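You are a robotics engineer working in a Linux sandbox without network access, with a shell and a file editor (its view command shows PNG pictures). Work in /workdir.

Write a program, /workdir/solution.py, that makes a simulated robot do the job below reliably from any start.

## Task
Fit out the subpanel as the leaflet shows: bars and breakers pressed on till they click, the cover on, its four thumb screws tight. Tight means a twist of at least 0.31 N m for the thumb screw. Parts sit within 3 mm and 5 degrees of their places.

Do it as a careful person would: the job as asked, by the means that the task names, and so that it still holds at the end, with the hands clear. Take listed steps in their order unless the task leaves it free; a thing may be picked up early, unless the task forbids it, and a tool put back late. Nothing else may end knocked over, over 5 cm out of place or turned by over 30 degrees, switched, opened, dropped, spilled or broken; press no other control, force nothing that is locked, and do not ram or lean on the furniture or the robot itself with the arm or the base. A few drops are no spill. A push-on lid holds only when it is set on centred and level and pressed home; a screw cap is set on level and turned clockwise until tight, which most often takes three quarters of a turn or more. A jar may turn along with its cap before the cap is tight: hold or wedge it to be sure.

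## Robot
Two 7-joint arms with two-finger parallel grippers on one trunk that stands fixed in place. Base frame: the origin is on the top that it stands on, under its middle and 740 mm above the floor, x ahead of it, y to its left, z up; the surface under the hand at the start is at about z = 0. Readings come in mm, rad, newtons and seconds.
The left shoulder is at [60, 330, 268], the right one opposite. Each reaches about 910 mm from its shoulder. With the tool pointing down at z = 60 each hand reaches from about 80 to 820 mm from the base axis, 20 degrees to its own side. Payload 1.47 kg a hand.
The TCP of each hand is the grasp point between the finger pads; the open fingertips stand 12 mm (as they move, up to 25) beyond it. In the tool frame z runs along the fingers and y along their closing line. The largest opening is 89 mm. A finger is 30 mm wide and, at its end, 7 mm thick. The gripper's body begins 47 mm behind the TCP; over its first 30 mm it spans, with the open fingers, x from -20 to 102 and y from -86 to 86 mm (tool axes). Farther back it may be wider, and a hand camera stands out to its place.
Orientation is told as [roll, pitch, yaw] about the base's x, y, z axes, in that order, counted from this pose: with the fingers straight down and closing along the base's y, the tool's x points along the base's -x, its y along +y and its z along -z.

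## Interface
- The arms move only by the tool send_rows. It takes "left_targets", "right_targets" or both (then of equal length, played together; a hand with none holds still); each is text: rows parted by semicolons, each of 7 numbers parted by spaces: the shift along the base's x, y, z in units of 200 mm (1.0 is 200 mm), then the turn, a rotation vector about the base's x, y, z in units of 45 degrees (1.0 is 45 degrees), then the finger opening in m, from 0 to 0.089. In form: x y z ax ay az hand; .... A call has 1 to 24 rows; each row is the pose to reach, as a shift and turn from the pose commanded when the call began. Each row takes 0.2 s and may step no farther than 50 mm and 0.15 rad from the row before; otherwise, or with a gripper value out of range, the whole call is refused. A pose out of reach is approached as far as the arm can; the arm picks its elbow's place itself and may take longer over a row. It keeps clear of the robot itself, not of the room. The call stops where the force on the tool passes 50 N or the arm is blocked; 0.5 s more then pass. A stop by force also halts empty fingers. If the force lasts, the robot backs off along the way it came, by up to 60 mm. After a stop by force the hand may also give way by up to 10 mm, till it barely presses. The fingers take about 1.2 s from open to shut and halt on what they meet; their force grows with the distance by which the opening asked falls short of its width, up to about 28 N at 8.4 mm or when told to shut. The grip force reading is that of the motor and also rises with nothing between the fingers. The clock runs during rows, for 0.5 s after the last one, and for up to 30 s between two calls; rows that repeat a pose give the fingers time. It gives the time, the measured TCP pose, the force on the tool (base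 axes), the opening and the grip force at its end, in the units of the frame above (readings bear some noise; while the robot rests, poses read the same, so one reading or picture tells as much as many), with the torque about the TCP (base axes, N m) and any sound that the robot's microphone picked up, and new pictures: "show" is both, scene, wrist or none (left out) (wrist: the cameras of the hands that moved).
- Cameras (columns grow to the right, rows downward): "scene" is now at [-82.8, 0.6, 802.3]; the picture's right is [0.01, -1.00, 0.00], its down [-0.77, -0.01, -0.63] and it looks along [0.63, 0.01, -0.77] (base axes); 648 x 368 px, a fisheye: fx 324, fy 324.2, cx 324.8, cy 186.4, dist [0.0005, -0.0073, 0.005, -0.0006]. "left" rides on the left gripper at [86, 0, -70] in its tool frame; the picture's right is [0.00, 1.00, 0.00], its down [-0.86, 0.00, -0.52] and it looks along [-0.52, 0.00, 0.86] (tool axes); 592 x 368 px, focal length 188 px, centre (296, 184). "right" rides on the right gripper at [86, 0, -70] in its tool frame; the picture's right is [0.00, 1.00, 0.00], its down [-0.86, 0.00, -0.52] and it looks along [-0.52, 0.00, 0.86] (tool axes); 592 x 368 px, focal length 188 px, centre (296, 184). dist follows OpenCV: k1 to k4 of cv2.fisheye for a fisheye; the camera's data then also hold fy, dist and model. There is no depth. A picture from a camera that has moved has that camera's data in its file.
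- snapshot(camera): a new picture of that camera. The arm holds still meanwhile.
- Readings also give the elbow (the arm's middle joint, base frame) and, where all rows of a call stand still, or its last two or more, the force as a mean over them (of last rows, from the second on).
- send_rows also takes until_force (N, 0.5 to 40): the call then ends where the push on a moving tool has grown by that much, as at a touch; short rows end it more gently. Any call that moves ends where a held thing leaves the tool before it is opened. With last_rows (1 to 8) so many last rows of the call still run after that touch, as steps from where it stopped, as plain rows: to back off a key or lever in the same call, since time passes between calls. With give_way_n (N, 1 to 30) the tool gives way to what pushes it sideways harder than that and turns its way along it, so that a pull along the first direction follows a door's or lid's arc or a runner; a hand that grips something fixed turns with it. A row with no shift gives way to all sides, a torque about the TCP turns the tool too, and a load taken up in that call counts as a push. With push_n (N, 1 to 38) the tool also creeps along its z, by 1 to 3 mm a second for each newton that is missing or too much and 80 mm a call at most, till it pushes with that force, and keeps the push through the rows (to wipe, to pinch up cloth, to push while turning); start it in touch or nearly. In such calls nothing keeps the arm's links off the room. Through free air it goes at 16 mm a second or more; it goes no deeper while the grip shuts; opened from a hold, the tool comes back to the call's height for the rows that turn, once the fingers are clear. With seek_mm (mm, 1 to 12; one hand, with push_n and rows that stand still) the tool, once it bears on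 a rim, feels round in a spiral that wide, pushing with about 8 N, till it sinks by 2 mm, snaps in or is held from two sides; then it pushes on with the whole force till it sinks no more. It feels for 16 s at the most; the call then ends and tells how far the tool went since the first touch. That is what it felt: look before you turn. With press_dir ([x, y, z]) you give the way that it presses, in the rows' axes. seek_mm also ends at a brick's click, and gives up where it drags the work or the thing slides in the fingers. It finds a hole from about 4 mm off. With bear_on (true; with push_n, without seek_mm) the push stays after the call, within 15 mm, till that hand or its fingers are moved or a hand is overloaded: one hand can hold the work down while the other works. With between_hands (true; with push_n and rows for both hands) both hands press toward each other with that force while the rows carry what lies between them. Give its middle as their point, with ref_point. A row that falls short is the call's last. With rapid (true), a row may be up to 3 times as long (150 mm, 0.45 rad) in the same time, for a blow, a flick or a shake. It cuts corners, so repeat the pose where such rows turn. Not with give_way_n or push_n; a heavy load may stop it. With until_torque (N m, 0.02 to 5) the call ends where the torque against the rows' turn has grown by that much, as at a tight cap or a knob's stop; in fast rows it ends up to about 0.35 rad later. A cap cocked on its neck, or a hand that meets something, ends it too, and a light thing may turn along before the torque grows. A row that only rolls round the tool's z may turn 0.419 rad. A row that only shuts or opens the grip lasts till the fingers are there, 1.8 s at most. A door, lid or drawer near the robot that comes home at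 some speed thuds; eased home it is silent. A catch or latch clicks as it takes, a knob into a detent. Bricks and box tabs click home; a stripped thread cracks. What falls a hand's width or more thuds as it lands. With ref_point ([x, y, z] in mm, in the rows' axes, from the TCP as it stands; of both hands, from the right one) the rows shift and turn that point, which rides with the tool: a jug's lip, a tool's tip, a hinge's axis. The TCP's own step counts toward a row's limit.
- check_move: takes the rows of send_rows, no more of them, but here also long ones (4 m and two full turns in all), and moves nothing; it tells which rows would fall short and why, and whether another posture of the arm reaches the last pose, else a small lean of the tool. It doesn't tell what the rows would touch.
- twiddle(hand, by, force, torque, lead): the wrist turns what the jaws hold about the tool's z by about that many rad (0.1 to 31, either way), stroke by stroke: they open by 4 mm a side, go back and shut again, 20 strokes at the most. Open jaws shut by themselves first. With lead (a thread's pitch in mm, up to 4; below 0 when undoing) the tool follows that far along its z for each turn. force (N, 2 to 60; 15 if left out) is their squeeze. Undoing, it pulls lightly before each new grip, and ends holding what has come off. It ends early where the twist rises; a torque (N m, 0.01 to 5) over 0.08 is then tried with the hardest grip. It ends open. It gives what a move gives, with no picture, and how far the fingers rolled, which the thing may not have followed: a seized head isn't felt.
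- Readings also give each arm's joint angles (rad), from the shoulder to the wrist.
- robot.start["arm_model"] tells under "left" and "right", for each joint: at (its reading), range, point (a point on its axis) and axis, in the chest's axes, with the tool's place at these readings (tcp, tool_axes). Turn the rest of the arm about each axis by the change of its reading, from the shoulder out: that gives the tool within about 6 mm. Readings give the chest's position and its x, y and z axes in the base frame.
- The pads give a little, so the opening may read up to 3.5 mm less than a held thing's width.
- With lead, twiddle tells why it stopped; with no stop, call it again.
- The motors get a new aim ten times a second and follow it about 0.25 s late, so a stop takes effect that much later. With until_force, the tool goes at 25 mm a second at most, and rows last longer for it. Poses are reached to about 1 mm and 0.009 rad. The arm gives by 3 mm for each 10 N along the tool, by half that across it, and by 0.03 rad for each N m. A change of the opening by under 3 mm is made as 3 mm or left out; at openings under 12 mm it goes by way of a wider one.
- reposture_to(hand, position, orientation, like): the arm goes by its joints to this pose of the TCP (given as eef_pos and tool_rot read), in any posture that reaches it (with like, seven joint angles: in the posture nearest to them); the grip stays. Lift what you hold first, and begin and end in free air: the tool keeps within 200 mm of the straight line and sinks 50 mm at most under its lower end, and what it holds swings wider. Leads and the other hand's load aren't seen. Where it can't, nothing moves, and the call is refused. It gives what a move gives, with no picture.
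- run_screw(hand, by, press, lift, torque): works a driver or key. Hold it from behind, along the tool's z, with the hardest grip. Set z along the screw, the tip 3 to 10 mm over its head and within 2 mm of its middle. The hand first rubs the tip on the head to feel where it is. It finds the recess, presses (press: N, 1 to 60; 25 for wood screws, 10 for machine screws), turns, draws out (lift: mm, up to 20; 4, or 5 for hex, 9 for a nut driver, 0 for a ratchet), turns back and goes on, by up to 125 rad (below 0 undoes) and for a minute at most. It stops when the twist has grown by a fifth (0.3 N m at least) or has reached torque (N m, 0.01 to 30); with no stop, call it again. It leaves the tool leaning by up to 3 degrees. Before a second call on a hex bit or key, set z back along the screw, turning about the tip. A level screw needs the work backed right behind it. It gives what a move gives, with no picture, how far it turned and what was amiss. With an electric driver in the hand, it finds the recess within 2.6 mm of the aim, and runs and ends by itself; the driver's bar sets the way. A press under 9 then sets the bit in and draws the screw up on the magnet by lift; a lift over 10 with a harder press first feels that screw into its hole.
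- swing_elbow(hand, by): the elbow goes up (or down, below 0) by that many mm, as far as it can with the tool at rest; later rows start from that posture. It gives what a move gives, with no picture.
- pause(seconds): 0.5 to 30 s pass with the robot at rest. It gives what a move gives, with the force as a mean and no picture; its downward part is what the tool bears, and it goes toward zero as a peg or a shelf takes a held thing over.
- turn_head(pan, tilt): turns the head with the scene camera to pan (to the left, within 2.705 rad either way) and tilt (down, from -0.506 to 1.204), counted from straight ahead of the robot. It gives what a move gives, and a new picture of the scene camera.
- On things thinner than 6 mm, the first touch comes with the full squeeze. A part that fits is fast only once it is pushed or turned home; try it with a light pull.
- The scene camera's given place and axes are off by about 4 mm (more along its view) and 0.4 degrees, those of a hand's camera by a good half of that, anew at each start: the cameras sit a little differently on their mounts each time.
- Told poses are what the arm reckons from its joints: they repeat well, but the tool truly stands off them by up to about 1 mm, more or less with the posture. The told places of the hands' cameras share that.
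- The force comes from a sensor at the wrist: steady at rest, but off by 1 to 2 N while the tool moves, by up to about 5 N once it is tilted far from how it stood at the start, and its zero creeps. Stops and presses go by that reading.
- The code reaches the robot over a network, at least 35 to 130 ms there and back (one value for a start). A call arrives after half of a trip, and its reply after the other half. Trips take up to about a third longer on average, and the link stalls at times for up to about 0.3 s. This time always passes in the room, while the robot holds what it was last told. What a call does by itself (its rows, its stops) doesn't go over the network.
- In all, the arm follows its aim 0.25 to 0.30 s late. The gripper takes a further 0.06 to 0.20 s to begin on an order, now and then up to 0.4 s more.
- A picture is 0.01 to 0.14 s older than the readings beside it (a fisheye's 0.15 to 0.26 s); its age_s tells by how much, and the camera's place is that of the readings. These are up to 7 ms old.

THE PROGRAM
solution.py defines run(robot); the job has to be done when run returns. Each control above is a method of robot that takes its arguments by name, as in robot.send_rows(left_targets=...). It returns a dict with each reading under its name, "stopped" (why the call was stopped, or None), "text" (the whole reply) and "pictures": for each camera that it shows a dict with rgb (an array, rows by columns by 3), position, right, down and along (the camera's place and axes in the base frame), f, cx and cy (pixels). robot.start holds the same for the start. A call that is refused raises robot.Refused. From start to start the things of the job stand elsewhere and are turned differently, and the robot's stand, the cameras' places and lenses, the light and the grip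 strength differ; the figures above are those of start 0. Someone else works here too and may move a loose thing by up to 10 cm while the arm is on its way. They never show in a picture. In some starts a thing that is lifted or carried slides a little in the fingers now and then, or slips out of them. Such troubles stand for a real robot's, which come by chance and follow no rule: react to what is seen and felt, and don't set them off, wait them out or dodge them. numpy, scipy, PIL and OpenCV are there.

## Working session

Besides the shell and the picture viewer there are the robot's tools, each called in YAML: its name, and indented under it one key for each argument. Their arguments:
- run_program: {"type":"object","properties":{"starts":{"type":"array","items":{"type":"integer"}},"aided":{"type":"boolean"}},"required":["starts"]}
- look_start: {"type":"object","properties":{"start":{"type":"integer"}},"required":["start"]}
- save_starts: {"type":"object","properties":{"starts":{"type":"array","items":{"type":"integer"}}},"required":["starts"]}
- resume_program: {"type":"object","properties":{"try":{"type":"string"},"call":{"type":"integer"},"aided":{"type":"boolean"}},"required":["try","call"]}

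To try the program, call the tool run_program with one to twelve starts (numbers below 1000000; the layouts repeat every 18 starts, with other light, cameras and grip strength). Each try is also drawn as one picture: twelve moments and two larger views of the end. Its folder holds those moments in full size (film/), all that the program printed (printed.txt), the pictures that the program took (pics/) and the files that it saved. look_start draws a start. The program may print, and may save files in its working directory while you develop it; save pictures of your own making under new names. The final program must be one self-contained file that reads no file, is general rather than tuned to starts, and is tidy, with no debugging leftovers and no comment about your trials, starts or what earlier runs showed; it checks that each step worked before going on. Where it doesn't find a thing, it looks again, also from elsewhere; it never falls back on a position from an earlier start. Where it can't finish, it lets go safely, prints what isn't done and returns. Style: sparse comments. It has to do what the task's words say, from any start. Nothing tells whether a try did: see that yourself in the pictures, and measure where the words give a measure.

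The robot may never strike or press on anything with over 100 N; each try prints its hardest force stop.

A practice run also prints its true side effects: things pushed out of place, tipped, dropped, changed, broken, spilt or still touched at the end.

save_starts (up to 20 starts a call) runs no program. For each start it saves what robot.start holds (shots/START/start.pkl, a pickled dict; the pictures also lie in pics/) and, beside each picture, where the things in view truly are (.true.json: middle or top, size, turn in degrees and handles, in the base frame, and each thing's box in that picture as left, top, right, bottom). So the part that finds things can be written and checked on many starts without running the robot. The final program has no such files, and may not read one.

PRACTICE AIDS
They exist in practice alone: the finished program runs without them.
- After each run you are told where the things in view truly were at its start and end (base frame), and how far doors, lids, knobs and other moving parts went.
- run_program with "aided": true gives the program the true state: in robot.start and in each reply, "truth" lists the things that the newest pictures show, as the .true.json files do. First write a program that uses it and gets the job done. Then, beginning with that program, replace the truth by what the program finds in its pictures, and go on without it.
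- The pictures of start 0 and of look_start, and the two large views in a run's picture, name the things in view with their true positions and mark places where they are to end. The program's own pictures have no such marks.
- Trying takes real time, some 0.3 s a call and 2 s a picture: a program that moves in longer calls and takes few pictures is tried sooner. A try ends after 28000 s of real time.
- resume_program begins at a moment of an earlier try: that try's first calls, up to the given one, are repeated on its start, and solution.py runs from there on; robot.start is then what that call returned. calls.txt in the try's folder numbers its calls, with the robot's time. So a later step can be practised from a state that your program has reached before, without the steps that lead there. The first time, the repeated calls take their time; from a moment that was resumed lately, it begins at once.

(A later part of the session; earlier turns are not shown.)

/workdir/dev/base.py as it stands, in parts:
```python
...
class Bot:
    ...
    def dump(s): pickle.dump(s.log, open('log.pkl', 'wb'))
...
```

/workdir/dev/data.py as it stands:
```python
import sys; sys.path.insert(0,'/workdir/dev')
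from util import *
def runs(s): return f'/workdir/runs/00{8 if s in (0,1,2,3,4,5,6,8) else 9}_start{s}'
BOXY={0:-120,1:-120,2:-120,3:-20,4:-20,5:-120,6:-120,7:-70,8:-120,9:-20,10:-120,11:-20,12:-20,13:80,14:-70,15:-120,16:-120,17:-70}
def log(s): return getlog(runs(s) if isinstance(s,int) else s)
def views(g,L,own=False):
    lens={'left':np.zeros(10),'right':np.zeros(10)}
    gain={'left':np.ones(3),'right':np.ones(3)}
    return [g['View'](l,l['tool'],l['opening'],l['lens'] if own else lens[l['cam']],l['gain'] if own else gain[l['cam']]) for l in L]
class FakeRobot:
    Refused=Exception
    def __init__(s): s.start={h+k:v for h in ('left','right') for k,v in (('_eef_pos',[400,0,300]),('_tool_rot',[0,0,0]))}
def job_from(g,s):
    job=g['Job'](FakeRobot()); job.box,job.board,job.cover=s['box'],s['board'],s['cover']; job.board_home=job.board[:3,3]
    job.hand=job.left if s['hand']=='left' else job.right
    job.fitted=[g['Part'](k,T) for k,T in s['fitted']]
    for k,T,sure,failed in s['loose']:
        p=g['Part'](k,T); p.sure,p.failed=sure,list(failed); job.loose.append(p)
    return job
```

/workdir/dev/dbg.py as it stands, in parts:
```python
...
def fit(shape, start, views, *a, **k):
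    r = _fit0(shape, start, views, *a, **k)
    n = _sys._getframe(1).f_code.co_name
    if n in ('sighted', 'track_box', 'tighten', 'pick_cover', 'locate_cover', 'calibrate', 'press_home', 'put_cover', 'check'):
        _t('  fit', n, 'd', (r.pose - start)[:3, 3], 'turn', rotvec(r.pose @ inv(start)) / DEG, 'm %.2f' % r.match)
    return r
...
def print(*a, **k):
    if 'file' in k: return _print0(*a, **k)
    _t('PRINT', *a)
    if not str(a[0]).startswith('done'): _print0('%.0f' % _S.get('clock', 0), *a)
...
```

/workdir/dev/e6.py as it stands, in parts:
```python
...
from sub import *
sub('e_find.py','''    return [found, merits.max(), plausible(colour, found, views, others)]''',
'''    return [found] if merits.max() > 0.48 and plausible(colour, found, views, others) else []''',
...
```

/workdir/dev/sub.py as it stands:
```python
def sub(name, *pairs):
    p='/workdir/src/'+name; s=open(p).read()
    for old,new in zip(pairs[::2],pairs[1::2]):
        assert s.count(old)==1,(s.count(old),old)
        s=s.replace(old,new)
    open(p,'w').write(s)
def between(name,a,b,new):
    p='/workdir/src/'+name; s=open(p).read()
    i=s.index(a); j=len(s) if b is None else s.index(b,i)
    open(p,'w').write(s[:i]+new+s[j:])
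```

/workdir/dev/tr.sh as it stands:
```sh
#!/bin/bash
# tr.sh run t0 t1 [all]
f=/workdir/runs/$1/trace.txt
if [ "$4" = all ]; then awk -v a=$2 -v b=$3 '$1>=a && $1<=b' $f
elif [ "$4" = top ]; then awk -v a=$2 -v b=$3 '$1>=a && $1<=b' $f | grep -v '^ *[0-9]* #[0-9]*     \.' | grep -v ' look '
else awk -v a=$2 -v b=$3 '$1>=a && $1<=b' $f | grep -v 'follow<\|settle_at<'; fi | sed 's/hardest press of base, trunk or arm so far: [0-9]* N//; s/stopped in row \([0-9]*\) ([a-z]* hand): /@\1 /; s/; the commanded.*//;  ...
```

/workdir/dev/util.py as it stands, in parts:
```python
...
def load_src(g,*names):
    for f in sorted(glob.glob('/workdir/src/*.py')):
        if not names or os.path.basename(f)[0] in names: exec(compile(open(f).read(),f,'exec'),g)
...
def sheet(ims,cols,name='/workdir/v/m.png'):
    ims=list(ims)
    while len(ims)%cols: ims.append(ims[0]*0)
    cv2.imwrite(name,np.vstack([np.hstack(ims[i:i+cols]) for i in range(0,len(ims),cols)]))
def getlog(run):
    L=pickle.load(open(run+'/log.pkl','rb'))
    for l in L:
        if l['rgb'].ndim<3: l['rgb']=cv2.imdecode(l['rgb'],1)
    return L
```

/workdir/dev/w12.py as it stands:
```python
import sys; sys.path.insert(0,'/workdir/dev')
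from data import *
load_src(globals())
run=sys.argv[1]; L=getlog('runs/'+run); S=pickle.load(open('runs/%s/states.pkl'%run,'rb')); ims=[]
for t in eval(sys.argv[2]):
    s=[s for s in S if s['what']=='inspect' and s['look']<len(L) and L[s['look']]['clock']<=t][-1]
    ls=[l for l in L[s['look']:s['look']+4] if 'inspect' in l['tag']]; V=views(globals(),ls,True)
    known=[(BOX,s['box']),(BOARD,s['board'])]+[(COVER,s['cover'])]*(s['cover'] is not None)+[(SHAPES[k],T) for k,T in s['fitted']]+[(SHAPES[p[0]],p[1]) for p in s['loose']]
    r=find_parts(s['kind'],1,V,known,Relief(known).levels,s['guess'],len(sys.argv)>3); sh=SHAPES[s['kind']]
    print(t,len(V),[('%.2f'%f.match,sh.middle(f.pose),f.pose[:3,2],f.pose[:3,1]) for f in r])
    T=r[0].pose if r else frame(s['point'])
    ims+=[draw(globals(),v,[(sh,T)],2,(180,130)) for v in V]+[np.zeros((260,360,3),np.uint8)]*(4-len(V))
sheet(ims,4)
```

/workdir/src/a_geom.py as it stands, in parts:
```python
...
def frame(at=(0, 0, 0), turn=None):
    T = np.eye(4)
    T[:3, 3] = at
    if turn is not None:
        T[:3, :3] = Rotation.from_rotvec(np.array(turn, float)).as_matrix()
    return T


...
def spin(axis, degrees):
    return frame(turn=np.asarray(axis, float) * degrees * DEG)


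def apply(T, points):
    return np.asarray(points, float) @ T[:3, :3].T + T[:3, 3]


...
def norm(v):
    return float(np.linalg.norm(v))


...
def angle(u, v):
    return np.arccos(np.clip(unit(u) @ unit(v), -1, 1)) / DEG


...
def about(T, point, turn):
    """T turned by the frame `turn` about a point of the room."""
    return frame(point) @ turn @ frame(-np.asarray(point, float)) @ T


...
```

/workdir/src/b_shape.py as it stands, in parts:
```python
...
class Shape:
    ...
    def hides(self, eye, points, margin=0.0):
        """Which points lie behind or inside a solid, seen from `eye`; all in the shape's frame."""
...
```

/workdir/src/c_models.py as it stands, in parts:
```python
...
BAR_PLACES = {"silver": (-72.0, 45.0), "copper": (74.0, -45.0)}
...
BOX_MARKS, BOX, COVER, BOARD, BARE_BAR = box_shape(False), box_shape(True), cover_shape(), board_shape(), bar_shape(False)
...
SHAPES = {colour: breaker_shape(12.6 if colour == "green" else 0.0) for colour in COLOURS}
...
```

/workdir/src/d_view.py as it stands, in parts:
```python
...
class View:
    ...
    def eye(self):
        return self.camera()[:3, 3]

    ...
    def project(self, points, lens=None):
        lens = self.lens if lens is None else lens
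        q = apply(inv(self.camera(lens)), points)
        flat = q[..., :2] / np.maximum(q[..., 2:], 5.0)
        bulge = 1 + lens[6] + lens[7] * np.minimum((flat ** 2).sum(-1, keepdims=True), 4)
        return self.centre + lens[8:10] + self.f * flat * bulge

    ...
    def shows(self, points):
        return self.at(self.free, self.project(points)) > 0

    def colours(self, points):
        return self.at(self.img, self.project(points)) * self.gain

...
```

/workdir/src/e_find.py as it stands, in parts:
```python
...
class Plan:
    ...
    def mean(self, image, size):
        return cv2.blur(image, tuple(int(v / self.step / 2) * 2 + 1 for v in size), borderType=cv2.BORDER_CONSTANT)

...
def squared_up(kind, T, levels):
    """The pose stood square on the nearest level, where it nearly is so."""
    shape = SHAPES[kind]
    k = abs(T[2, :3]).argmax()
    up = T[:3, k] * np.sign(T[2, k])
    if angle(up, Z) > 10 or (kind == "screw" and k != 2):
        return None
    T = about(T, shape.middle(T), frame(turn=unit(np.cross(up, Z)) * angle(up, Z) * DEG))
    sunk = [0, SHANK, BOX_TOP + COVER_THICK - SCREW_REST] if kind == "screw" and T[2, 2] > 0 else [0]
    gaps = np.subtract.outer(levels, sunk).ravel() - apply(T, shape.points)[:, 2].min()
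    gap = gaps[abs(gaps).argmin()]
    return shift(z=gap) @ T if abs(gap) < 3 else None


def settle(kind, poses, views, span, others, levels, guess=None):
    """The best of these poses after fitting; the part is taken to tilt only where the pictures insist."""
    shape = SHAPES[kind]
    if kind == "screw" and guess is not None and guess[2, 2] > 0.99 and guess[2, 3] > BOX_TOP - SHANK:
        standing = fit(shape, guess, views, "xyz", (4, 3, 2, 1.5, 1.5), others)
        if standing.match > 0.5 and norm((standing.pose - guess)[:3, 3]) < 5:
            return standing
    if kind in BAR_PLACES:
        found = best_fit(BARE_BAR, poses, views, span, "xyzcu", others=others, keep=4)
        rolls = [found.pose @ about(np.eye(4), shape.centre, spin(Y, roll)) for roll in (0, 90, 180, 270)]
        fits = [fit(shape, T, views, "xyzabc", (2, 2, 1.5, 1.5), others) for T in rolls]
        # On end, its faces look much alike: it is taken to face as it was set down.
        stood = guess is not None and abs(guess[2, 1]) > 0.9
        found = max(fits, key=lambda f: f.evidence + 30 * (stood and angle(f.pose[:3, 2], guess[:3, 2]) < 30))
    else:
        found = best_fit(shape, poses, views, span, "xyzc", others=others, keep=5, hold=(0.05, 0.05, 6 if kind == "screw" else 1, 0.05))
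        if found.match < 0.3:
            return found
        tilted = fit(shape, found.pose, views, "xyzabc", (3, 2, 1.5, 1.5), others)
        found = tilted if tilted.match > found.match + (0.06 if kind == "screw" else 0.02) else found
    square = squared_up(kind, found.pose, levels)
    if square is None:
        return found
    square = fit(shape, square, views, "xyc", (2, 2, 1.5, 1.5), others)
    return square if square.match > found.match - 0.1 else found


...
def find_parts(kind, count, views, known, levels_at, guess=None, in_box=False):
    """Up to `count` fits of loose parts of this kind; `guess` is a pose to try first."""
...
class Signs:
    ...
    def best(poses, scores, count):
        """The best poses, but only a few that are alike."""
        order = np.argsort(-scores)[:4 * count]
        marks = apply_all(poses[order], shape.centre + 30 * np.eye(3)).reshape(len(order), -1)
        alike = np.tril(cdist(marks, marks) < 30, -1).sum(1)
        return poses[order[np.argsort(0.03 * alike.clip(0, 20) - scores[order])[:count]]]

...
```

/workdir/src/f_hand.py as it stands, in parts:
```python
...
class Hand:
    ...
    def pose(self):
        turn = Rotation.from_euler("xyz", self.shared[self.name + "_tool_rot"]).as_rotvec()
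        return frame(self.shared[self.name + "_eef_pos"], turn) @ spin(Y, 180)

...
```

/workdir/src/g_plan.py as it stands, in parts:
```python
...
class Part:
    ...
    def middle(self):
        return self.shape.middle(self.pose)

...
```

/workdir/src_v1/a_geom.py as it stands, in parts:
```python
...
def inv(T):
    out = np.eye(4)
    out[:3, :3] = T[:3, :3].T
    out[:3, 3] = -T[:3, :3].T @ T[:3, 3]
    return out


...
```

```bash
cd /workdir && dev/tr.sh 028_start106 260 620 top | grep -v "PLAN none" | cut -c1-170 | head -50; echo; dev/tr.sh 028_start104 110 420 top | grep -v "PLAN none" | cut -c1-170 | grep -v "^ *1[01][0-9] " | head -40
```

```text
 262 #111 fit pick d [ 0.1 -0.8 0 ] turn [ 0 0 0.1] m 0.56
 281 #119 in_hand d [ 0.1 0 -2.2] turn [0 10 0] m 0.53
 286 #123 in_hand d [ 0.1 0 -2.2] turn [0 9.9 0 ] m 0.58
 305 #132 PRINT silver: it does not go into its place; trying again
 305 #132 LET GO
 312 #138 found silver 2 [('0.59', '[697.6 329 6.4] tilt 84 yaw -1.5')] cpu 1
 320 #142 found silver 4 [('0.56', '[696.9 336.2 5.9] tilt 90 yaw 1.8')] cpu 4
 320 #142 INSPECT silver [692.6 335.2 5.9] -> [696.9 336.2 5.9] tilt 90 yaw 1.8 cpu 6
 320 #142 PLAN silver [696.9 336.2 5.9] tilt 90 yaw 1.8 -> [484.2 439.1 5.9] tilt 90 yaw 0.0 left cost 229 w 12 op 24 rel 22 g [22.2 12 5.8] leans 0 0 cpu 0.8
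 332 #146 fit pick d [0.6 1.3 0 ] turn [0 0 -0.2] m 0.70
 350 #154 in_hand d [-0.2 0 -0.2] turn [0 -0.1 0 ] m 0.45
 365 #164 found silver 2 [('0.64', '[483.5 437.6 5.9] tilt 90 yaw -9.0')] cpu 1
 365 #164 INSPECT silver [478.4 439.1 5.9] -> [483.5 437.6 5.9] tilt 90 yaw -9.0 cpu 1
 365 #164 PLAN silver [483.5 437.6 5.9] tilt 90 yaw -9.0 -> [483.4 436.2 45.8] tilt 90 yaw -120.0 left cost 144 w 12 op 24 rel 22 g [24.2 7.2 5.8] leans 45 45 cpu 1.0
 374 #169 fit pick d [0.6 1.2 0 ] turn [ 0 0 0] m 0.73
 389 #177 DROP silver rise [478.3 445.9 97.9]
 389 #177 PRINT silver: harness drop; trying again
 389 #177 LET GO
 398 #184 found silver 2 [('0.62', '[468.9 432.1 5.9] tilt 90 yaw 166.0')] cpu 1
 398 #184 INSPECT silver [478.2 438.9 5.9] -> [468.9 432.1 5.9] tilt 90 yaw 166.0 cpu 1
 398 #184 PLAN silver [468.9 432.1 5.9] tilt 90 yaw 166.0 -> [453.3 442 45.8] tilt 90 yaw 60.0 left cost 143 w 12 op 24 rel 22 g [-24.2 7.2 5.8] leans 45 45 cpu 1.1
 407 #189 fit pick d [0.6 0.7 0 ] turn [0 0 -0.3] m 0.81
 428 #198 in_hand d [0 0 0] turn [0 0 0] m 0.20
 444 #209 found silver 2 [('0.70', '[453.5 443.1 45.8] tilt 90 yaw 59.4')] cpu 1
 444 #209 INSPECT silver [458.4 439.1 45.8] -> [453.5 443.1 45.8] tilt 90 yaw 59.4 cpu 1
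 444 #209 PLAN silver [453.5 443.1 45.8] tilt 90 yaw 59.4 -> [424.9 -74.7 29.6] tilt 0 yaw 0.2 left cost 34 w 12 op 24 rel 17 g [ 0 7.9 22.7] leans 53 38 cpu 0.8
 454 #214 fit pick d [-1.3 1.6 0 ] turn [ 0 0 -0.6] m 0.66
 474 #223 in_hand d [0 0 0] turn [0 0 0] m 0.27
 474 #223 fit track_box d [-0.7 0.1 0 ] turn [ 0 0 0] m 0.65
 496 #236 PRINT done: silver bar
 496 #236 INSTALL copper [ 74 -45 29.6]
 504 #242 found copper 2 [('0.76', '[645.2 62.2 15.6] tilt 20 yaw 2.3')] cpu 1
 504 #242 INSPECT copper [645.9 60.4 20.4] -> [645.2 62.2 15.6] tilt 20 yaw 2.3 cpu 1
 504 #242 PLAN copper [645.2 62.2 15.6] tilt 20 yaw 2.3 -> [ 570.5 -164.2 29.6] tilt 0 yaw 0.2 left cost 35 w 12 op 24 rel 17 g [ 0 -7.9 21.6] leans 11 30 cpu 0.4
 512 #246 fit pick d [-0.2 -0.1 0 ] turn [0 0 0.1] m 0.82
 529 #254 in_hand d [ 0.1 0 0 ] turn [ 0 0 0] m 0.36
 529 #254 fit track_box d [ 0.5 -0.4 0 ] turn [0 0 0] m 0.84
 553 #268 PRINT done: copper bar
 553 #268 INSTALL white [ 0 38.1 14.2]
 553 #268 PLAN white [407.8 157 17.7] tilt 0 yaw -1.4 -> [496.7 -81.7 14.2] tilt 0 yaw 0.2 right cost 1 w 44 op 56 rel 54 g [ 0 0 63.9] leans 0 0 cpu 0.3
 560 #272 fit pick d [ 0 -0.9 0 ] turn [0 0 -0.4] m 0.81
 580 #281 DROP white travel [477.3 32.7 171.1]
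 580 #281 PRINT white: harness drop; trying again
 580 #281 LET GO
 584 #284 fit track_box d [-0.7 -0.5 0 ] turn [ 0 0 -0.3] m 0.83
 590 #288 found white 2 [] cpu 6
 605 #292 found white 4 [] cpu 24
 605 #292 tumbled white [] cpu 7
 605 #292 INSPECT white [477.6 32.4 32.3] -> None cpu 37

 126 #61 found silver 2 [('0.76', '[706.4 373.9 5.2] tilt 86 yaw -15.6')] cpu 1
 126 #61 INSPECT silver [702.1 375.6 6.7] -> [706.4 373.9 5.2] tilt 86 yaw -15.6 cpu 1
 126 #61 PLAN silver [706.4 373.9 5.2] tilt 86 yaw -15.6 -> [449.7 500.1 5.9] tilt 90 yaw 120.0 left cost 459 w 12 op 24 rel 22 g [23.6 26 5.8] leans 9 8 cpu 1.0
 126 #61 PUSH silver
 126 #61 PLAN silver [710.7 403.6 5.2] tilt 86 yaw -15.6 -> [449.7 500.1 5.9] tilt 90 yaw 120.0 left cost 472 w 12 op 24 rel 22 g [ 22.2 -13 5.8] leans 4 0 cpu 1.0
 126 #61 PLAN silver [702.1 344.2 5.2] tilt 86 yaw -15.6 -> [449.7 500.1 5.9] tilt 90 yaw 120.0 left cost 442 w 12 op 18 rel 22 g [23.6 26 5.8] leans 9 8 cpu 1.0
 126 #61 PLAN silver [699.3 324.4 5.2] tilt 86 yaw -15.6 -> [447.6 492.2 5.9] tilt 90 yaw -150.0 left cost 443 w 12 op 18 rel 22 g [23.6 43 5.8] leans 9 8 cpu 1.0
 126 #61 PLAN silver [706.4 373.9 5.2] tilt 86 yaw -15.6 -> [455.5 480.1 5.9] tilt 90 yaw 60.0 left cost 459 w 12 op 24 rel 22 g [22.2 4 5.8] leans 4 0 cpu 1.2
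 126 #61 PLAN silver [706.4 373.9 5.2] tilt 86 yaw -15.6 -> [449.7 500 5.9] tilt 90 yaw 120.0 left cost 444 w 12 op 24 rel 22 g [ 22.2 -17 5.8] leans 4 0 cpu 1.0
 160 #73 found silver 2 [('0.69', '[691.8 351.8 5.9] tilt 90 yaw 30.5')] cpu 0
 160 #73 INSPECT silver [696.4 345 5.6] -> [691.8 351.8 5.9] tilt 90 yaw 30.5 cpu 1
 160 #73 PLAN silver [691.8 351.8 5.9] tilt 90 yaw 30.5 -> [448.5 491 5.9] tilt 90 yaw 45.0 left cost 257 w 12 op 18 rel 22 g [-25.1 19.6 5.8] leans 23 23 cpu 0.9
 160 #73 PUSH silver
 160 #73 PLAN silver [696 381.5 5.9] tilt 90 yaw 30.5 -> [618.4 495.1 45.8] tilt 90 yaw 90.0 left cost 230 w 12 op 18 rel 22 g [-25.1 -14.4 5.8] leans 23 68 cpu 0.7
 160 #73 PLAN silver [687.6 322.1 5.9] tilt 90 yaw 30.5 -> [452.6 489.3 5.9] tilt 90 yaw 90.0 left cost 275 w 12 op 18 rel 22 g [-24.5 39.8 5.8] leans 15 15 cpu 1.0
 160 #73 PLAN silver [691.8 351.8 5.9] tilt 90 yaw 30.5 -> [448.5 471 5.9] tilt 90 yaw 45.0 left cost 251 w 12 op 24 rel 22 g [-25.1 19.6 5.8] leans 23 23 cpu 1.0
 160 #73 PLAN silver [691.8 351.8 5.9] tilt 90 yaw 30.5 -> [447.6 492.1 45.8] tilt 90 yaw -60.0 left cost 202 w 12 op 24 rel 22 g [-25.1 -31.4 5.8] leans 23 68 cpu 0.7
 201 #89 found green 4 [('0.68', '[388 343.2 17.7] tilt 0 yaw -0.1')] cpu 1
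 201 #89 found copper 4 [('0.83', '[625.9 265.1 17.7] tilt 0 yaw 8.0')] cpu 1
 201 #89 SURVEY cpu 8 board [495.8 255.1 0 ] tilt 0 yaw 0.1
 201 #89 silver [691.8 351.8 5.9] tilt 90 yaw 30.5
 201 #89 green [388 343.2 17.7] tilt 0 yaw -0.1
 201 #89 red [502.6 147.4 17.7] tilt 0 yaw 0.4
 201 #89 red [387.6 147 17.7] tilt 0 yaw 0.3
 201 #89 red [503 255.2 17.7] tilt 0 yaw 0.7
 201 #89 blue [503.2 201.3 17.7] tilt 0 yaw 0.1
 201 #89 blue [503.2 309 17.7] tilt 0 yaw -0.2
 201 #89 blue [388.3 273.4 17.7] tilt 0 yaw -0.3
 201 #89 white [388.4 210.4 17.7] tilt 0 yaw -0.4
 201 #89 white [503.1 363.2 17.7] tilt 0 yaw 0.3
 201 #89 screw [586.3 225.6 6.7] tilt 0 yaw 0.1
 201 #89 screw [586.4 284.8 6.7] tilt 0 yaw 0.5
 201 #89 screw [586 165.9 6.7] tilt 0 yaw -0.0
 201 #89 screw [599.1 396.1 0 ] tilt 0 yaw 0.5
 201 #89 copper [625.9 265.1 17.7] tilt 0 yaw 8.0
 215 #93 found silver 2 [('0.68', '[692.2 351.8 5.9] tilt 90 yaw -134.9')] cpu 0
 215 #93 INSPECT silver [697.5 351 5.9] -> [692.2 351.8 5.9] tilt 90 yaw -134.9 cpu 1
 215 #93 PLAN silver [692.2 351.8 5.9] tilt 90 yaw -134.9 -> [390.2 453.6 45.8] tilt 90 yaw -75.0 left cost 164 w 12 op 24 rel 22 g [-25.1 -31.4 5.8] leans 22 68 cpu 0.6
 225 #98 fit pick d [0.1 0.7 0 ] turn [0 0 0.3] m 0.87
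 247 #108 in_hand d [-0.1 0 0 ] turn [0 -0.1 0 ] m 0.58
```

```bash
cd /workdir && cat > /tmp/e2.py <<'EOF'
import sys; sys.path.insert(0,'dev')
from sub import sub, between
sub('e_find.py', '''    if angle(up, Z) > 10 or (kind == "screw" and k != 2):''', '''    if angle(up, Z) > (22 if kind in BAR_PLACES else 10) or (kind == "screw" and k != 2):''',
'''    return square if square.match > found.match - 0.1 else found''', '''    return square if square.match > found.match - (0.2 if kind in BAR_PLACES else 0.1) else found''')
EOF
python3 /tmp/e2.py; python3 dev/w12.py 028_start106 "[134,156,203,248,320,365,398,504]"; python3 dev/w12.py 028_start104 "[126,160,215]"
```

```text
134 4 [('0.57', array([702.29, 185.97,   5.9 ]), array([1.  , 0.07, 0.  ]), array([-0.07,  1.  , -0.  ]))]
156 4 []
203 4 [('0.58', array([695.2, 305.5,   5.9]), array([-1.  , -0.06, -0.  ]), array([-0.06,  1.  , -0.  ]))]
248 4 [('0.58', array([692.44, 336.06,   5.9 ]), array([-1.  , -0.06, -0.  ]), array([-0.06,  1.  ,  0.  ]))]
320 4 [('0.56', array([691.12, 335.78,   5.9 ]), array([-1.  , -0.07,  0.  ]), array([-0.07,  1.  ,  0.  ]))]
365 3 [('0.50', array([477.66, 437.62,   5.9 ]), array([-1.,  0.,  0.]), array([0., 1., 0.]))]
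398 2 [('0.62', array([474.53, 433.48,   5.9 ]), array([ 0.97,  0.23, -0.  ]), array([-0.23,  0.97,  0.  ]))]
504 2 [('0.76', array([645.6 ,  60.34,  21.02]), array([ 0.07, -0.33,  0.94]), array([-0.02,  0.94,  0.33]))]
126 4 [('0.58', array([701.04, 374.77,   5.9 ]), array([-0.99,  0.15,  0.  ]), array([0.15, 0.99, 0.  ]))]
160 2 [('0.69', array([697.54, 350.98,   5.9 ]), array([ 0.99, -0.14,  0.  ]), array([0.14, 0.99, 0.  ]))]
215 2 [('0.68', array([697.96, 350.91,   5.9 ]), array([ 0.99, -0.14, -0.  ]), array([ 0.14,  0.99, -0.  ]))]
```

```bash
cd /workdir && cat > dev/w13.py <<'EOF'
import sys; sys.path.insert(0,'/workdir/dev')
from data import *
load_src(globals())
ims=[]
for run,t,mid,yaw in eval(sys.argv[1]):
    L=getlog('runs/'+run); S=pickle.load(open('runs/%s/states.pkl'%run,'rb'))
    s=[s for s in S if s['what']=='inspect' and s['look']<len(L) and L[s['look']]['clock']<=t][-1]
    ls=[l for l in L[s['look']:s['look']+4] if 'inspect' in l['tag']]; V=views(globals(),ls,True)[:2]
    sh=SHAPES['silver']
    for roll in (0,90,180,270):
        T=frame(mid)@spin(Z,yaw)@spin(Y,roll)@frame(-sh.centre)
        f=fit(sh,T,V,'xyc',(3,2,2,1.5,1.5)); g=fit(sh,T,V,'xyzabc',(3,2,2,1.5,1.5))
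        print(run,t,roll,'%.2f %.0f'%(f.match,f.evidence),sh.middle(f.pose),'| %.2f'%g.match,sh.middle(g.pose),g.pose[:3,2])
    for v in V:
        c=v.project(np.array(mid,float)).astype(int); im=cv2.copyMakeBorder(v.rgb,100,100,100,100,cv2.BORDER_CONSTANT)[c[1]+100-55:c[1]+100+55,c[0]+100-55:c[0]+100+55]
        ims.append(cv2.resize(im,None,fx=4,fy=4,interpolation=cv2.INTER_CUBIC))
sheet(ims,4)
EOF
python3 dev/w13.py "[('028_start106',156,(702.5,186,6),3),('028_start106',365,(478,437.6,6),0),('028_start104',126,(701,375,6),-8),('028_start104',160,(697.5,351,6),-8)]"
```

```text
028_start106 156 0 0.44 15 [702.42 185.95   6.  ] | 0.57 [702.92 185.99   6.63] [-0.15  0.    0.99]
028_start106 156 90 0.56 52 [702.68 185.99   6.  ] | 0.72 [702.91 185.98   6.62] [0.99 0.05 0.13]
028_start106 156 180 0.52 37 [702.4  185.95   6.  ] | 0.69 [702.93 185.99   6.59] [ 0.15 -0.   -0.99]
028_start106 156 270 0.59 70 [703.12 186.05   6.  ] | 0.73 [702.88 186.     6.57] [-0.99 -0.05 -0.13]
028_start106 365 0 0.52 39 [477.8  437.99   6.  ] | 0.60 [477.8  437.8    6.57] [ 0.08 -0.01  1.  ]
028_start106 365 90 0.62 61 [477.69 437.84   6.  ] | 0.69 [477.75 437.78   6.38] [ 1.   -0.   -0.08]
028_start106 365 180 0.63 61 [477.8  437.96   6.  ] | 0.71 [477.8  437.8    6.57] [-0.08  0.01 -1.  ]
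028_start106 365 270 0.65 61 [477.69 437.75   6.  ] | 0.74 [477.79 437.73   6.56] [-1.    0.    0.09]
028_start104 126 0 0.55 52 [701.22 374.72   6.  ] | 0.61 [700.81 374.72   5.86] [ 0.1  -0.02  0.99]
028_start104 126 90 0.63 83 [701.06 374.79   6.  ] | 0.70 [700.85 374.76   6.1 ] [ 0.99 -0.14 -0.1 ]
028_start104 126 180 0.65 75 [701.22 374.71   6.  ] | 0.73 [700.8  374.7    5.82] [-0.1   0.02 -0.99]
028_start104 126 270 0.65 77 [701.12 374.7    6.  ] | 0.74 [700.98 374.76   6.35] [-0.98  0.14  0.1 ]
028_start104 160 0 0.56 52 [697.68 351.37   6.  ] | 0.56 [697.67 350.29   6.37] [-0.02 -0.03  1.  ]
028_start104 160 90 0.68 77 [697.62 351.32   6.  ] | 0.69 [697.84 350.29   6.83] [ 0.99 -0.15  0.01]
028_start104 160 180 0.68 73 [697.67 351.39   6.  ] | 0.68 [697.67 350.31   6.35] [ 0.02  0.03 -1.  ]
028_start104 160 270 0.70 74 [697.59 351.3    6.  ] | 0.71 [697.66 350.19   6.44] [-0.99  0.15 -0.03]
```

View /workdir/v/m.png

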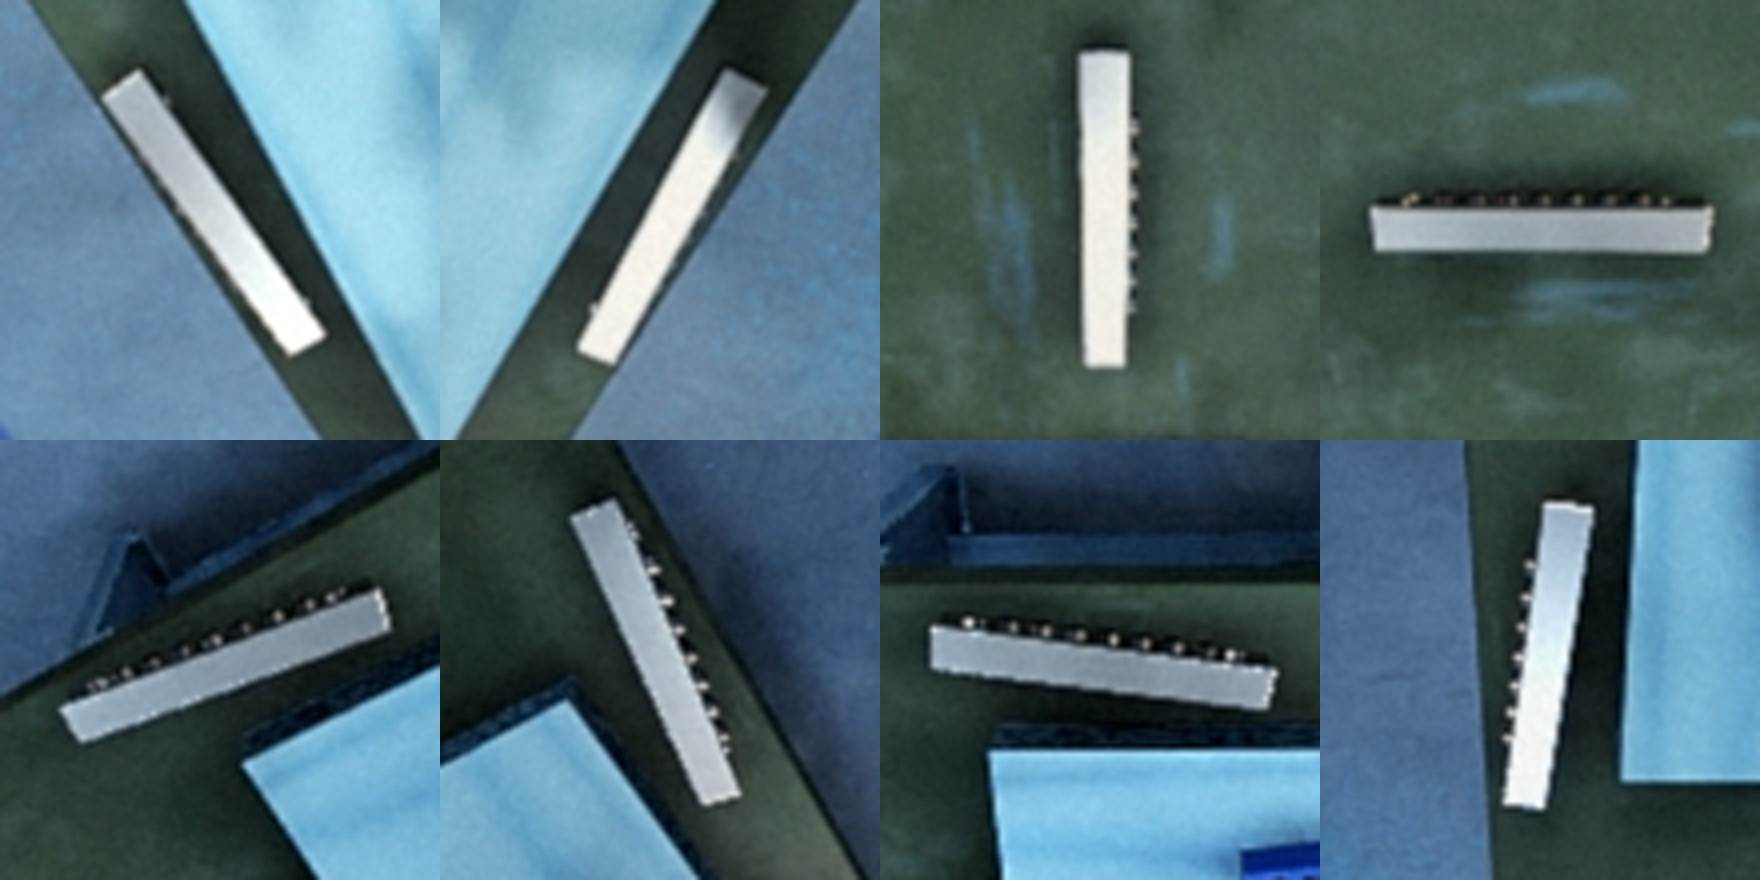

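```bash
cd /workdir && cat dev/data.py | head -60; cat > dev/mkb.py <<'EOF'
import sys,glob; sys.path.insert(0,'/workdir/dev')
from data import *
load_src(globals())
out=[]
for d in sorted(glob.glob('runs/0[12]*/states.pkl')):
    run=d.split('/')[1]
    try: S=[s for s in pickle.load(open(d,'rb')) if s['what']=='inspect' and s['kind'] in BAR_PLACES]
    except Exception as e: continue
    print(run,len(S))
EOF
python3 dev/mkb.py
```

```text
import sys; sys.path.insert(0,'/workdir/dev')
from util import *
def runs(s): return f'/workdir/runs/00{8 if s in (0,1,2,3,4,5,6,8) else 9}_start{s}'
BOXY={0:-120,1:-120,2:-120,3:-20,4:-20,5:-120,6:-120,7:-70,8:-120,9:-20,10:-120,11:-20,12:-20,13:80,14:-70,15:-120,16:-120,17:-70}
def log(s): return getlog(runs(s) if isinstance(s,int) else s)
def views(g,L,own=False):
    lens={'left':np.zeros(10),'right':np.zeros(10)}
    gain={'left':np.ones(3),'right':np.ones(3)}
    return [g['View'](l,l['tool'],l['opening'],l['lens'] if own else lens[l['cam']],l['gain'] if own else gain[l['cam']]) for l in L]
class FakeRobot:
    Refused=Exception
    def __init__(s): s.start={h+k:v for h in ('left','right') for k,v in (('_eef_pos',[400,0,300]),('_tool_rot',[0,0,0]))}
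def job_from(g,s):
    job=g['Job'](FakeRobot()); job.box,job.board,job.cover=s['box'],s['board'],s['cover']; job.board_home=job.board[:3,3]
    job.hand=job.left if s['hand']=='left' else job.right
    job.fitted=[g['Part'](k,T) for k,T in s['fitted']]
    for k,T,sure,failed in s['loose']:
        p=g['Part'](k,T); p.sure,p.failed=sure,list(failed); job.loose.append(p)
    return job
012_start0 0
012_start13 0
012_start3 0
012_start6 0
012_start7 0
012_start8 0
013_start11 0
013_start7 0
014_start7 0
015_start7 0
016_start7 0
017_start11 0
017_start2 0
017_start7 0
017_start9 0
019_start14 0
019_start16 0
019_start2 0
019_start3 0
019_start4 0
019_start9 0
020_start0 0
020_start1 0
020_start10 0
020_start11 0
020_start14 0
020_start16 0
020_start17 0
020_start2 0
020_start3 0
020_start5 0
020_start7 0
020_start9 0
022_start0 0
022_start10 0
022_start12 0
022_start13 0
022_start15 0
022_start5 0
022_start6 0
022_start8 0
028_start100 17
028_start101 41
028_start103 18
028_start104 7
028_start105 6
028_start106 10
028_start107 5
028_start108 2
028_start109 91
```

```bash
cd /workdir && cat > dev/mkb.py <<'EOF'
import sys,glob,re; sys.path.insert(0,'/workdir/dev')
from data import *
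load_src(globals())
out=[]
for d in sorted(glob.glob('runs/0[12]*/trace.txt')):
    run=d.split('/')[1]
    if int(run[:3])<17: continue
    rows=[l for l in open(d) if re.search(r'INSPECT (silver|copper)',l) and 'None' not in l]
    if not rows: continue
    try: L=getlog('runs/'+run)
    except Exception as e: continue
    for l in rows[:9]:
        t=float(l.split()[0]); kind=re.search(r'INSPECT (\w+)',l).group(1)
        at=np.array(re.findall(r'-> \[([^\]]*)\]',l)[0].split(),float); tilt=float(re.search(r'tilt (\d+)',l).group(1))
        k=max(i for i,e in enumerate(L) if e['clock']<=t+0.6)
        ls=[]
        while k>=0 and 'inspect' in L[k]['tag'] and len(ls)<4 and L[k]['clock']>t-32: ls.insert(0,L[k]); k-=1
        if len(ls)<2: continue
        ls=ls[-2:] if len(ls)==3 else ls
        V=views(globals(),ls,True)
        r=find_parts(kind,1,V,[],lambda p:[0.0,17.7])
        if not r or norm(r[0].pose[:3,3]-at)>16: continue
        out.append(dict(run=run,t=t,kind=kind,ls=ls,pose=r[0].pose,tilt=tilt))
pickle.dump(out,open('v/bars.pkl','wb')); print(len(out))
EOF
time python3 dev/mkb.py
```

```text
131
real	3m56.399s
user	3m52.898s
sys	0m2.225s
```

```bash
cd /workdir && cat > dev/u4.py <<'EOF'
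import sys; sys.path.insert(0,'/workdir/dev')
from data import *
load_src(globals())
D=pickle.load(open('v/bars.pkl','rb'))
def ribbing(T, views):
    y=np.arange(-31.5,31.5,0.75); best=[0]
    for view in views:
        vals=[0]
        for z in (12.2,13.4):
            line=np.column_stack([0*y,y,0*y+z]); pts=apply(T,line)
            seen=view.shows(pts)&~BARE_BAR.hides(apply(inv(T),view.eye),line)
            if seen.mean()>0.7:
                light=np.sqrt(view.colours(pts[seen]).clip(0)); 
                light=light-light.mean(0)
                vals.append(abs(np.exp(2j*np.pi*y[seen]/9)@light).mean()/seen.sum())
        best.append(max(vals))
    return np.sum(best)/len(views)
sh=SHAPES['silver']
for i,d in enumerate(D):
    V=views(globals(),d['ls'],True); T=d['pose']
    rolls=[T@about(np.eye(4),sh.centre,spin(Y,r)) for r in (0,90,180,270)]
    v=np.array([ribbing(R,V) for R in rolls]); k=v.argmax(); R=rolls[k]
    o=np.sort(v)[::-1]
    print(i,d['run'][1:].replace('_start','/'),int(d['t']),d['kind'][0],len(V),'was',int(d['tilt']),'now',int(angle(T[:3,2],Z)),'end' if abs(T[2,1])>0.7 else '','->',int(angle(R[:3,2],Z)),'k',k,'%.2f %.2f'%(o[0],o[1]))
EOF
python3 dev/u4.py | awk '{printf "%-62s", $0; if (NR%2==0) printf "\n"}'
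```

```text
0 19/14 77 s 2 was 90 now 89  -> 89 k 0 0.30 0.08             1 19/14 116 s 2 was 90 now 89  -> 89 k 0 0.22 0.05            
2 19/16 69 s 2 was 84 now 89  -> 90 k 2 0.91 0.05             3 19/16 119 s 2 was 90 now 90  -> 90 k 2 0.94 0.04            
4 19/16 160 s 2 was 90 now 90  -> 90 k 2 0.93 0.04            5 19/16 216 s 2 was 90 now 90  -> 90 k 2 0.84 0.03            
6 19/16 258 s 2 was 90 now 90  -> 90 k 0 0.18 0.06            7 19/2 73 s 2 was 99 now 90  -> 90 k 0 0.42 0.06              
8 19/2 114 s 2 was 90 now 89  -> 89 k 0 0.10 0.04             9 19/2 336 s 4 was 164 now 174  -> 88 k 1 0.04 0.03           
10 19/3 66 s 2 was 0 now 0  -> 0 k 0 1.00 0.11                11 19/3 118 c 2 was 0 now 0  -> 0 k 0 0.73 0.05               
12 19/4 71 s 2 was 0 now 0  -> 0 k 0 0.69 0.11                13 19/4 127 c 2 was 0 now 0  -> 0 k 0 0.61 0.04               
14 19/4 152 c 4 was 0 now 0  -> 0 k 0 0.75 0.06               15 19/9 66 s 2 was 0 now 0  -> 0 k 0 0.55 0.02                
16 19/9 119 c 2 was 0 now 0  -> 0 k 0 0.65 0.04               17 20/0 72 s 2 was 26 now 26  -> 26 k 0 1.27 0.17             
18 20/0 129 c 2 was 0 now 0  -> 0 k 0 0.58 0.05               19 20/1 65 s 2 was 0 now 0  -> 0 k 0 1.14 0.10                
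20 20/1 119 c 2 was 0 now 0  -> 0 k 0 0.74 0.12               21 20/10 82 s 2 was 0 now 0  -> 0 k 0 0.82 0.04               
22 20/10 136 c 2 was 0 now 0  -> 0 k 0 0.59 0.10              23 20/10 207 c 2 was 180 now 180  -> 0 k 2 0.56 0.09          
24 20/10 245 c 2 was 0 now 0  -> 0 k 0 1.06 0.10              25 20/11 70 s 2 was 0 now 0  -> 0 k 0 0.84 0.03               
26 20/11 125 c 2 was 0 now 0  -> 0 k 0 0.56 0.05              27 20/14 87 s 2 was 90 now 90  -> 90 k 0 0.35 0.03            
28 20/14 132 s 2 was 90 now 89  -> 89 k 0 0.17 0.04           29 20/14 182 s 2 was 90 now 90 end -> 90 k 3 0.10 0.03        
30 20/14 202 s 2 was 90 now 90 end -> 89 k 1 0.12 0.02        31 20/14 244 s 2 was 90 now 90 end -> 90 k 0 0.14 0.05        
32 20/14 280 s 2 was 90 now 89 end -> 89 k 3 0.09 0.02        33 20/14 353 s 2 was 90 now 89 end -> 90 k 2 0.13 0.03        
34 20/16 69 s 2 was 90 now 90  -> 89 k 2 1.14 0.05            35 20/16 123 s 2 was 90 now 89  -> 90 k 2 1.12 0.06           
36 20/16 166 s 2 was 90 now 89  -> 90 k 2 1.11 0.08           37 20/16 266 s 2 was 90 now 89 end -> 89 k 0 0.35 0.03        
38 20/16 329 c 2 was 20 now 19  -> 19 k 0 1.16 0.13           39 20/17 68 s 2 was 17 now 25  -> 25 k 0 0.19 0.12            
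40 20/17 130 c 2 was 0 now 0  -> 0 k 0 0.51 0.04              41 20/2 72 s 2 was 99 now 90  -> 90 k 0 0.30 0.06             
42 20/2 113 s 2 was 86 now 90  -> 90 k 0 0.09 0.04            43 20/2 155 s 2 was 90 now 90  -> 90 k 0 0.23 0.04            
44 20/2 199 s 2 was 90 now 89 end -> 89 k 3 0.19 0.09         45 20/2 245 s 2 was 90 now 89  -> 89 k 0 0.33 0.04            
46 20/2 290 s 2 was 90 now 89 end -> 89 k 0 0.27 0.02         47 20/2 355 c 2 was 27 now 27  -> 27 k 0 0.66 0.08            
48 20/3 66 s 2 was 0 now 0  -> 0 k 0 0.95 0.09                49 20/5 71 s 2 was 0 now 0  -> 0 k 0 0.78 0.04                
50 20/5 127 c 2 was 0 now 0  -> 0 k 0 0.71 0.08               51 20/7 68 s 2 was 0 now 0  -> 0 k 0 0.97 0.16                
52 20/7 121 c 2 was 0 now 0  -> 0 k 0 0.67 0.04               53 20/9 65 s 2 was 0 now 0  -> 0 k 0 0.67 0.02                
54 20/9 123 c 2 was 0 now 0  -> 0 k 0 0.58 0.04               55 22/0 69 s 2 was 26 now 26  -> 26 k 0 1.26 0.16             
56 22/0 150 c 2 was 0 now 0  -> 0 k 0 0.54 0.03               57 22/12 70 s 2 was 0 now 0  -> 0 k 0 0.96 0.07               
58 22/12 122 c 2 was 20 now 20  -> 20 k 0 1.40 0.20           59 22/13 61 s 2 was 0 now 0  -> 0 k 0 1.08 0.11               
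60 22/13 113 c 2 was 0 now 0  -> 0 k 0 1.27 0.15              61 22/15 64 s 2 was 19 now 19  -> 19 k 0 0.92 0.08            
62 22/15 121 c 2 was 0 now 0  -> 0 k 0 0.72 0.08              63 22/5 69 s 2 was 0 now 0  -> 0 k 0 0.81 0.05                
64 22/5 123 c 2 was 0 now 0  -> 0 k 0 0.69 0.10               65 22/6 74 s 2 was 0 now 0  -> 0 k 0 1.37 0.03                
66 22/6 147 c 2 was 0 now 90  -> 0 k 1 0.87 0.03              67 22/8 66 s 2 was 0 now 0  -> 0 k 0 1.22 0.03                
68 22/8 120 s 2 was 93 now 93  -> 93 k 0 0.93 0.29            69 22/8 135 s 2 was 88 now 88  -> 88 k 0 1.51 0.06            
70 22/8 152 s 2 was 89 now 88  -> 88 k 0 1.45 0.06            71 22/8 170 s 2 was 89 now 88  -> 88 k 0 1.48 0.07            
72 22/8 187 s 2 was 89 now 88  -> 88 k 0 1.46 0.06            73 22/8 204 s 2 was 89 now 88  -> 88 k 0 1.41 0.10            
74 22/8 220 s 2 was 92 now 91  -> 91 k 0 1.32 0.06            75 22/8 237 s 2 was 89 now 89  -> 89 k 0 1.34 0.06            
76 28/100 64 s 2 was 0 now 0  -> 0 k 0 1.05 0.02              77 28/100 119 c 2 was 0 now 0  -> 0 k 0 0.50 0.06             
78 28/100 164 c 2 was 0 now 0  -> 0 k 0 0.52 0.07             79 28/100 208 c 4 was 90 now 90  -> 90 k 0 1.08 0.06          
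80 28/100 246 c 2 was 90 now 90  -> 90 k 0 0.93 0.05          81 28/100 282 c 2 was 90 now 90  -> 90 k 0 0.61 0.04          
82 28/100 322 c 2 was 99 now 99  -> 80 k 2 0.55 0.07          83 28/100 364 c 2 was 90 now 90  -> 90 k 2 0.56 0.03          
84 28/100 410 c 2 was 90 now 89 end -> 89 k 0 0.11 0.11       85 28/101 63 s 2 was 0 now 0  -> 0 k 0 0.96 0.05              
86 28/101 102 s 4 was 180 now 179  -> 90 k 1 0.08 0.07        87 28/101 112 s 2 was 179 now 179  -> 89 k 3 0.11 0.07        
88 28/101 122 s 2 was 179 now 179  -> 89 k 3 0.09 0.06        89 28/101 132 s 2 was 179 now 179  -> 89 k 3 0.10 0.07        
90 28/101 143 s 2 was 179 now 179  -> 90 k 3 0.10 0.07        91 28/101 154 s 2 was 179 now 179  -> 89 k 3 0.13 0.05        
92 28/101 163 s 2 was 179 now 176  -> 89 k 1 0.10 0.07        93 28/101 173 s 2 was 179 now 179  -> 89 k 3 0.12 0.08        
94 28/103 62 s 2 was 0 now 0  -> 0 k 0 0.90 0.09              95 28/103 90 s 2 was 0 now 0  -> 0 k 0 0.98 0.05              
96 28/103 142 c 2 was 0 now 0  -> 0 k 0 1.03 0.15             97 28/103 172 c 4 was 0 now 0  -> 0 k 0 0.99 0.02             
98 28/103 223 c 2 was 0 now 0  -> 0 k 0 0.78 0.09             99 28/103 271 c 2 was 0 now 0  -> 0 k 0 0.77 0.08             
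100 28/103 296 c 2 was 1 now 89  -> 0 k 3 0.82 0.12           101 28/103 319 c 2 was 1 now 1  -> 1 k 0 0.83 0.09            
102 28/104 65 s 2 was 90 now 89  -> 89 k 0 1.17 0.03          103 28/104 110 s 4 was 79 now 90  -> 90 k 0 0.91 0.06         
104 28/104 126 s 4 was 86 now 90  -> 90 k 0 1.09 0.05         105 28/104 160 s 2 was 90 now 89  -> 90 k 2 1.18 0.07         
106 28/104 215 s 2 was 90 now 90  -> 90 k 0 1.11 0.03         107 28/104 336 c 2 was 0 now 0  -> 0 k 0 0.75 0.02            
108 28/105 64 s 2 was 19 now 19  -> 19 k 0 0.78 0.08          109 28/105 96 s 2 was 90 now 90  -> 90 k 0 0.39 0.11          
110 28/105 221 c 2 was 0 now 0  -> 0 k 0 0.76 0.07            111 28/105 264 c 4 was 0 now 0  -> 0 k 0 0.64 0.03            
112 28/105 290 c 2 was 0 now 0  -> 0 k 0 0.75 0.10            113 28/106 75 s 4 was 90 now 89  -> 90 k 2 0.67 0.04          
114 28/106 134 s 4 was 80 now 89  -> 89 k 0 0.49 0.04         115 28/106 156 s 4 was 98 now 90  -> 89 k 2 0.15 0.05         
116 28/106 203 s 4 was 90 now 90  -> 89 k 2 0.49 0.09         117 28/106 248 s 4 was 90 now 89  -> 90 k 2 0.63 0.04         
118 28/106 320 s 4 was 90 now 89  -> 90 k 2 0.59 0.06         119 28/106 365 s 2 was 90 now 90  -> 89 k 2 0.60 0.02         
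120 28/106 398 s 2 was 90 now 90  -> 90 k 0 0.79 0.03         121 28/107 68 s 2 was 24 now 22  -> 22 k 0 1.15 0.19          
122 28/107 94 s 2 was 90 now 90  -> 89 k 2 0.32 0.05          123 28/107 142 s 2 was 0 now 0  -> 0 k 0 1.10 0.10            
124 28/107 197 c 2 was 0 now 0  -> 0 k 0 0.74 0.04            125 28/107 224 c 2 was 0 now 0  -> 0 k 0 1.32 0.06            
126 28/108 77 s 4 was 24 now 23  -> 23 k 0 0.79 0.08          127 28/108 134 c 2 was 0 now 0  -> 0 k 0 0.52 0.04            
128 28/109 59 s 2 was 0 now 0  -> 0 k 0 1.01 0.08             129 28/109 110 c 2 was 0 now 0  -> 0 k 0 0.82 0.08            
130 28/109 305 c 4 was 92 now 92 end -> 87 k 2 0.01 0.00      
```

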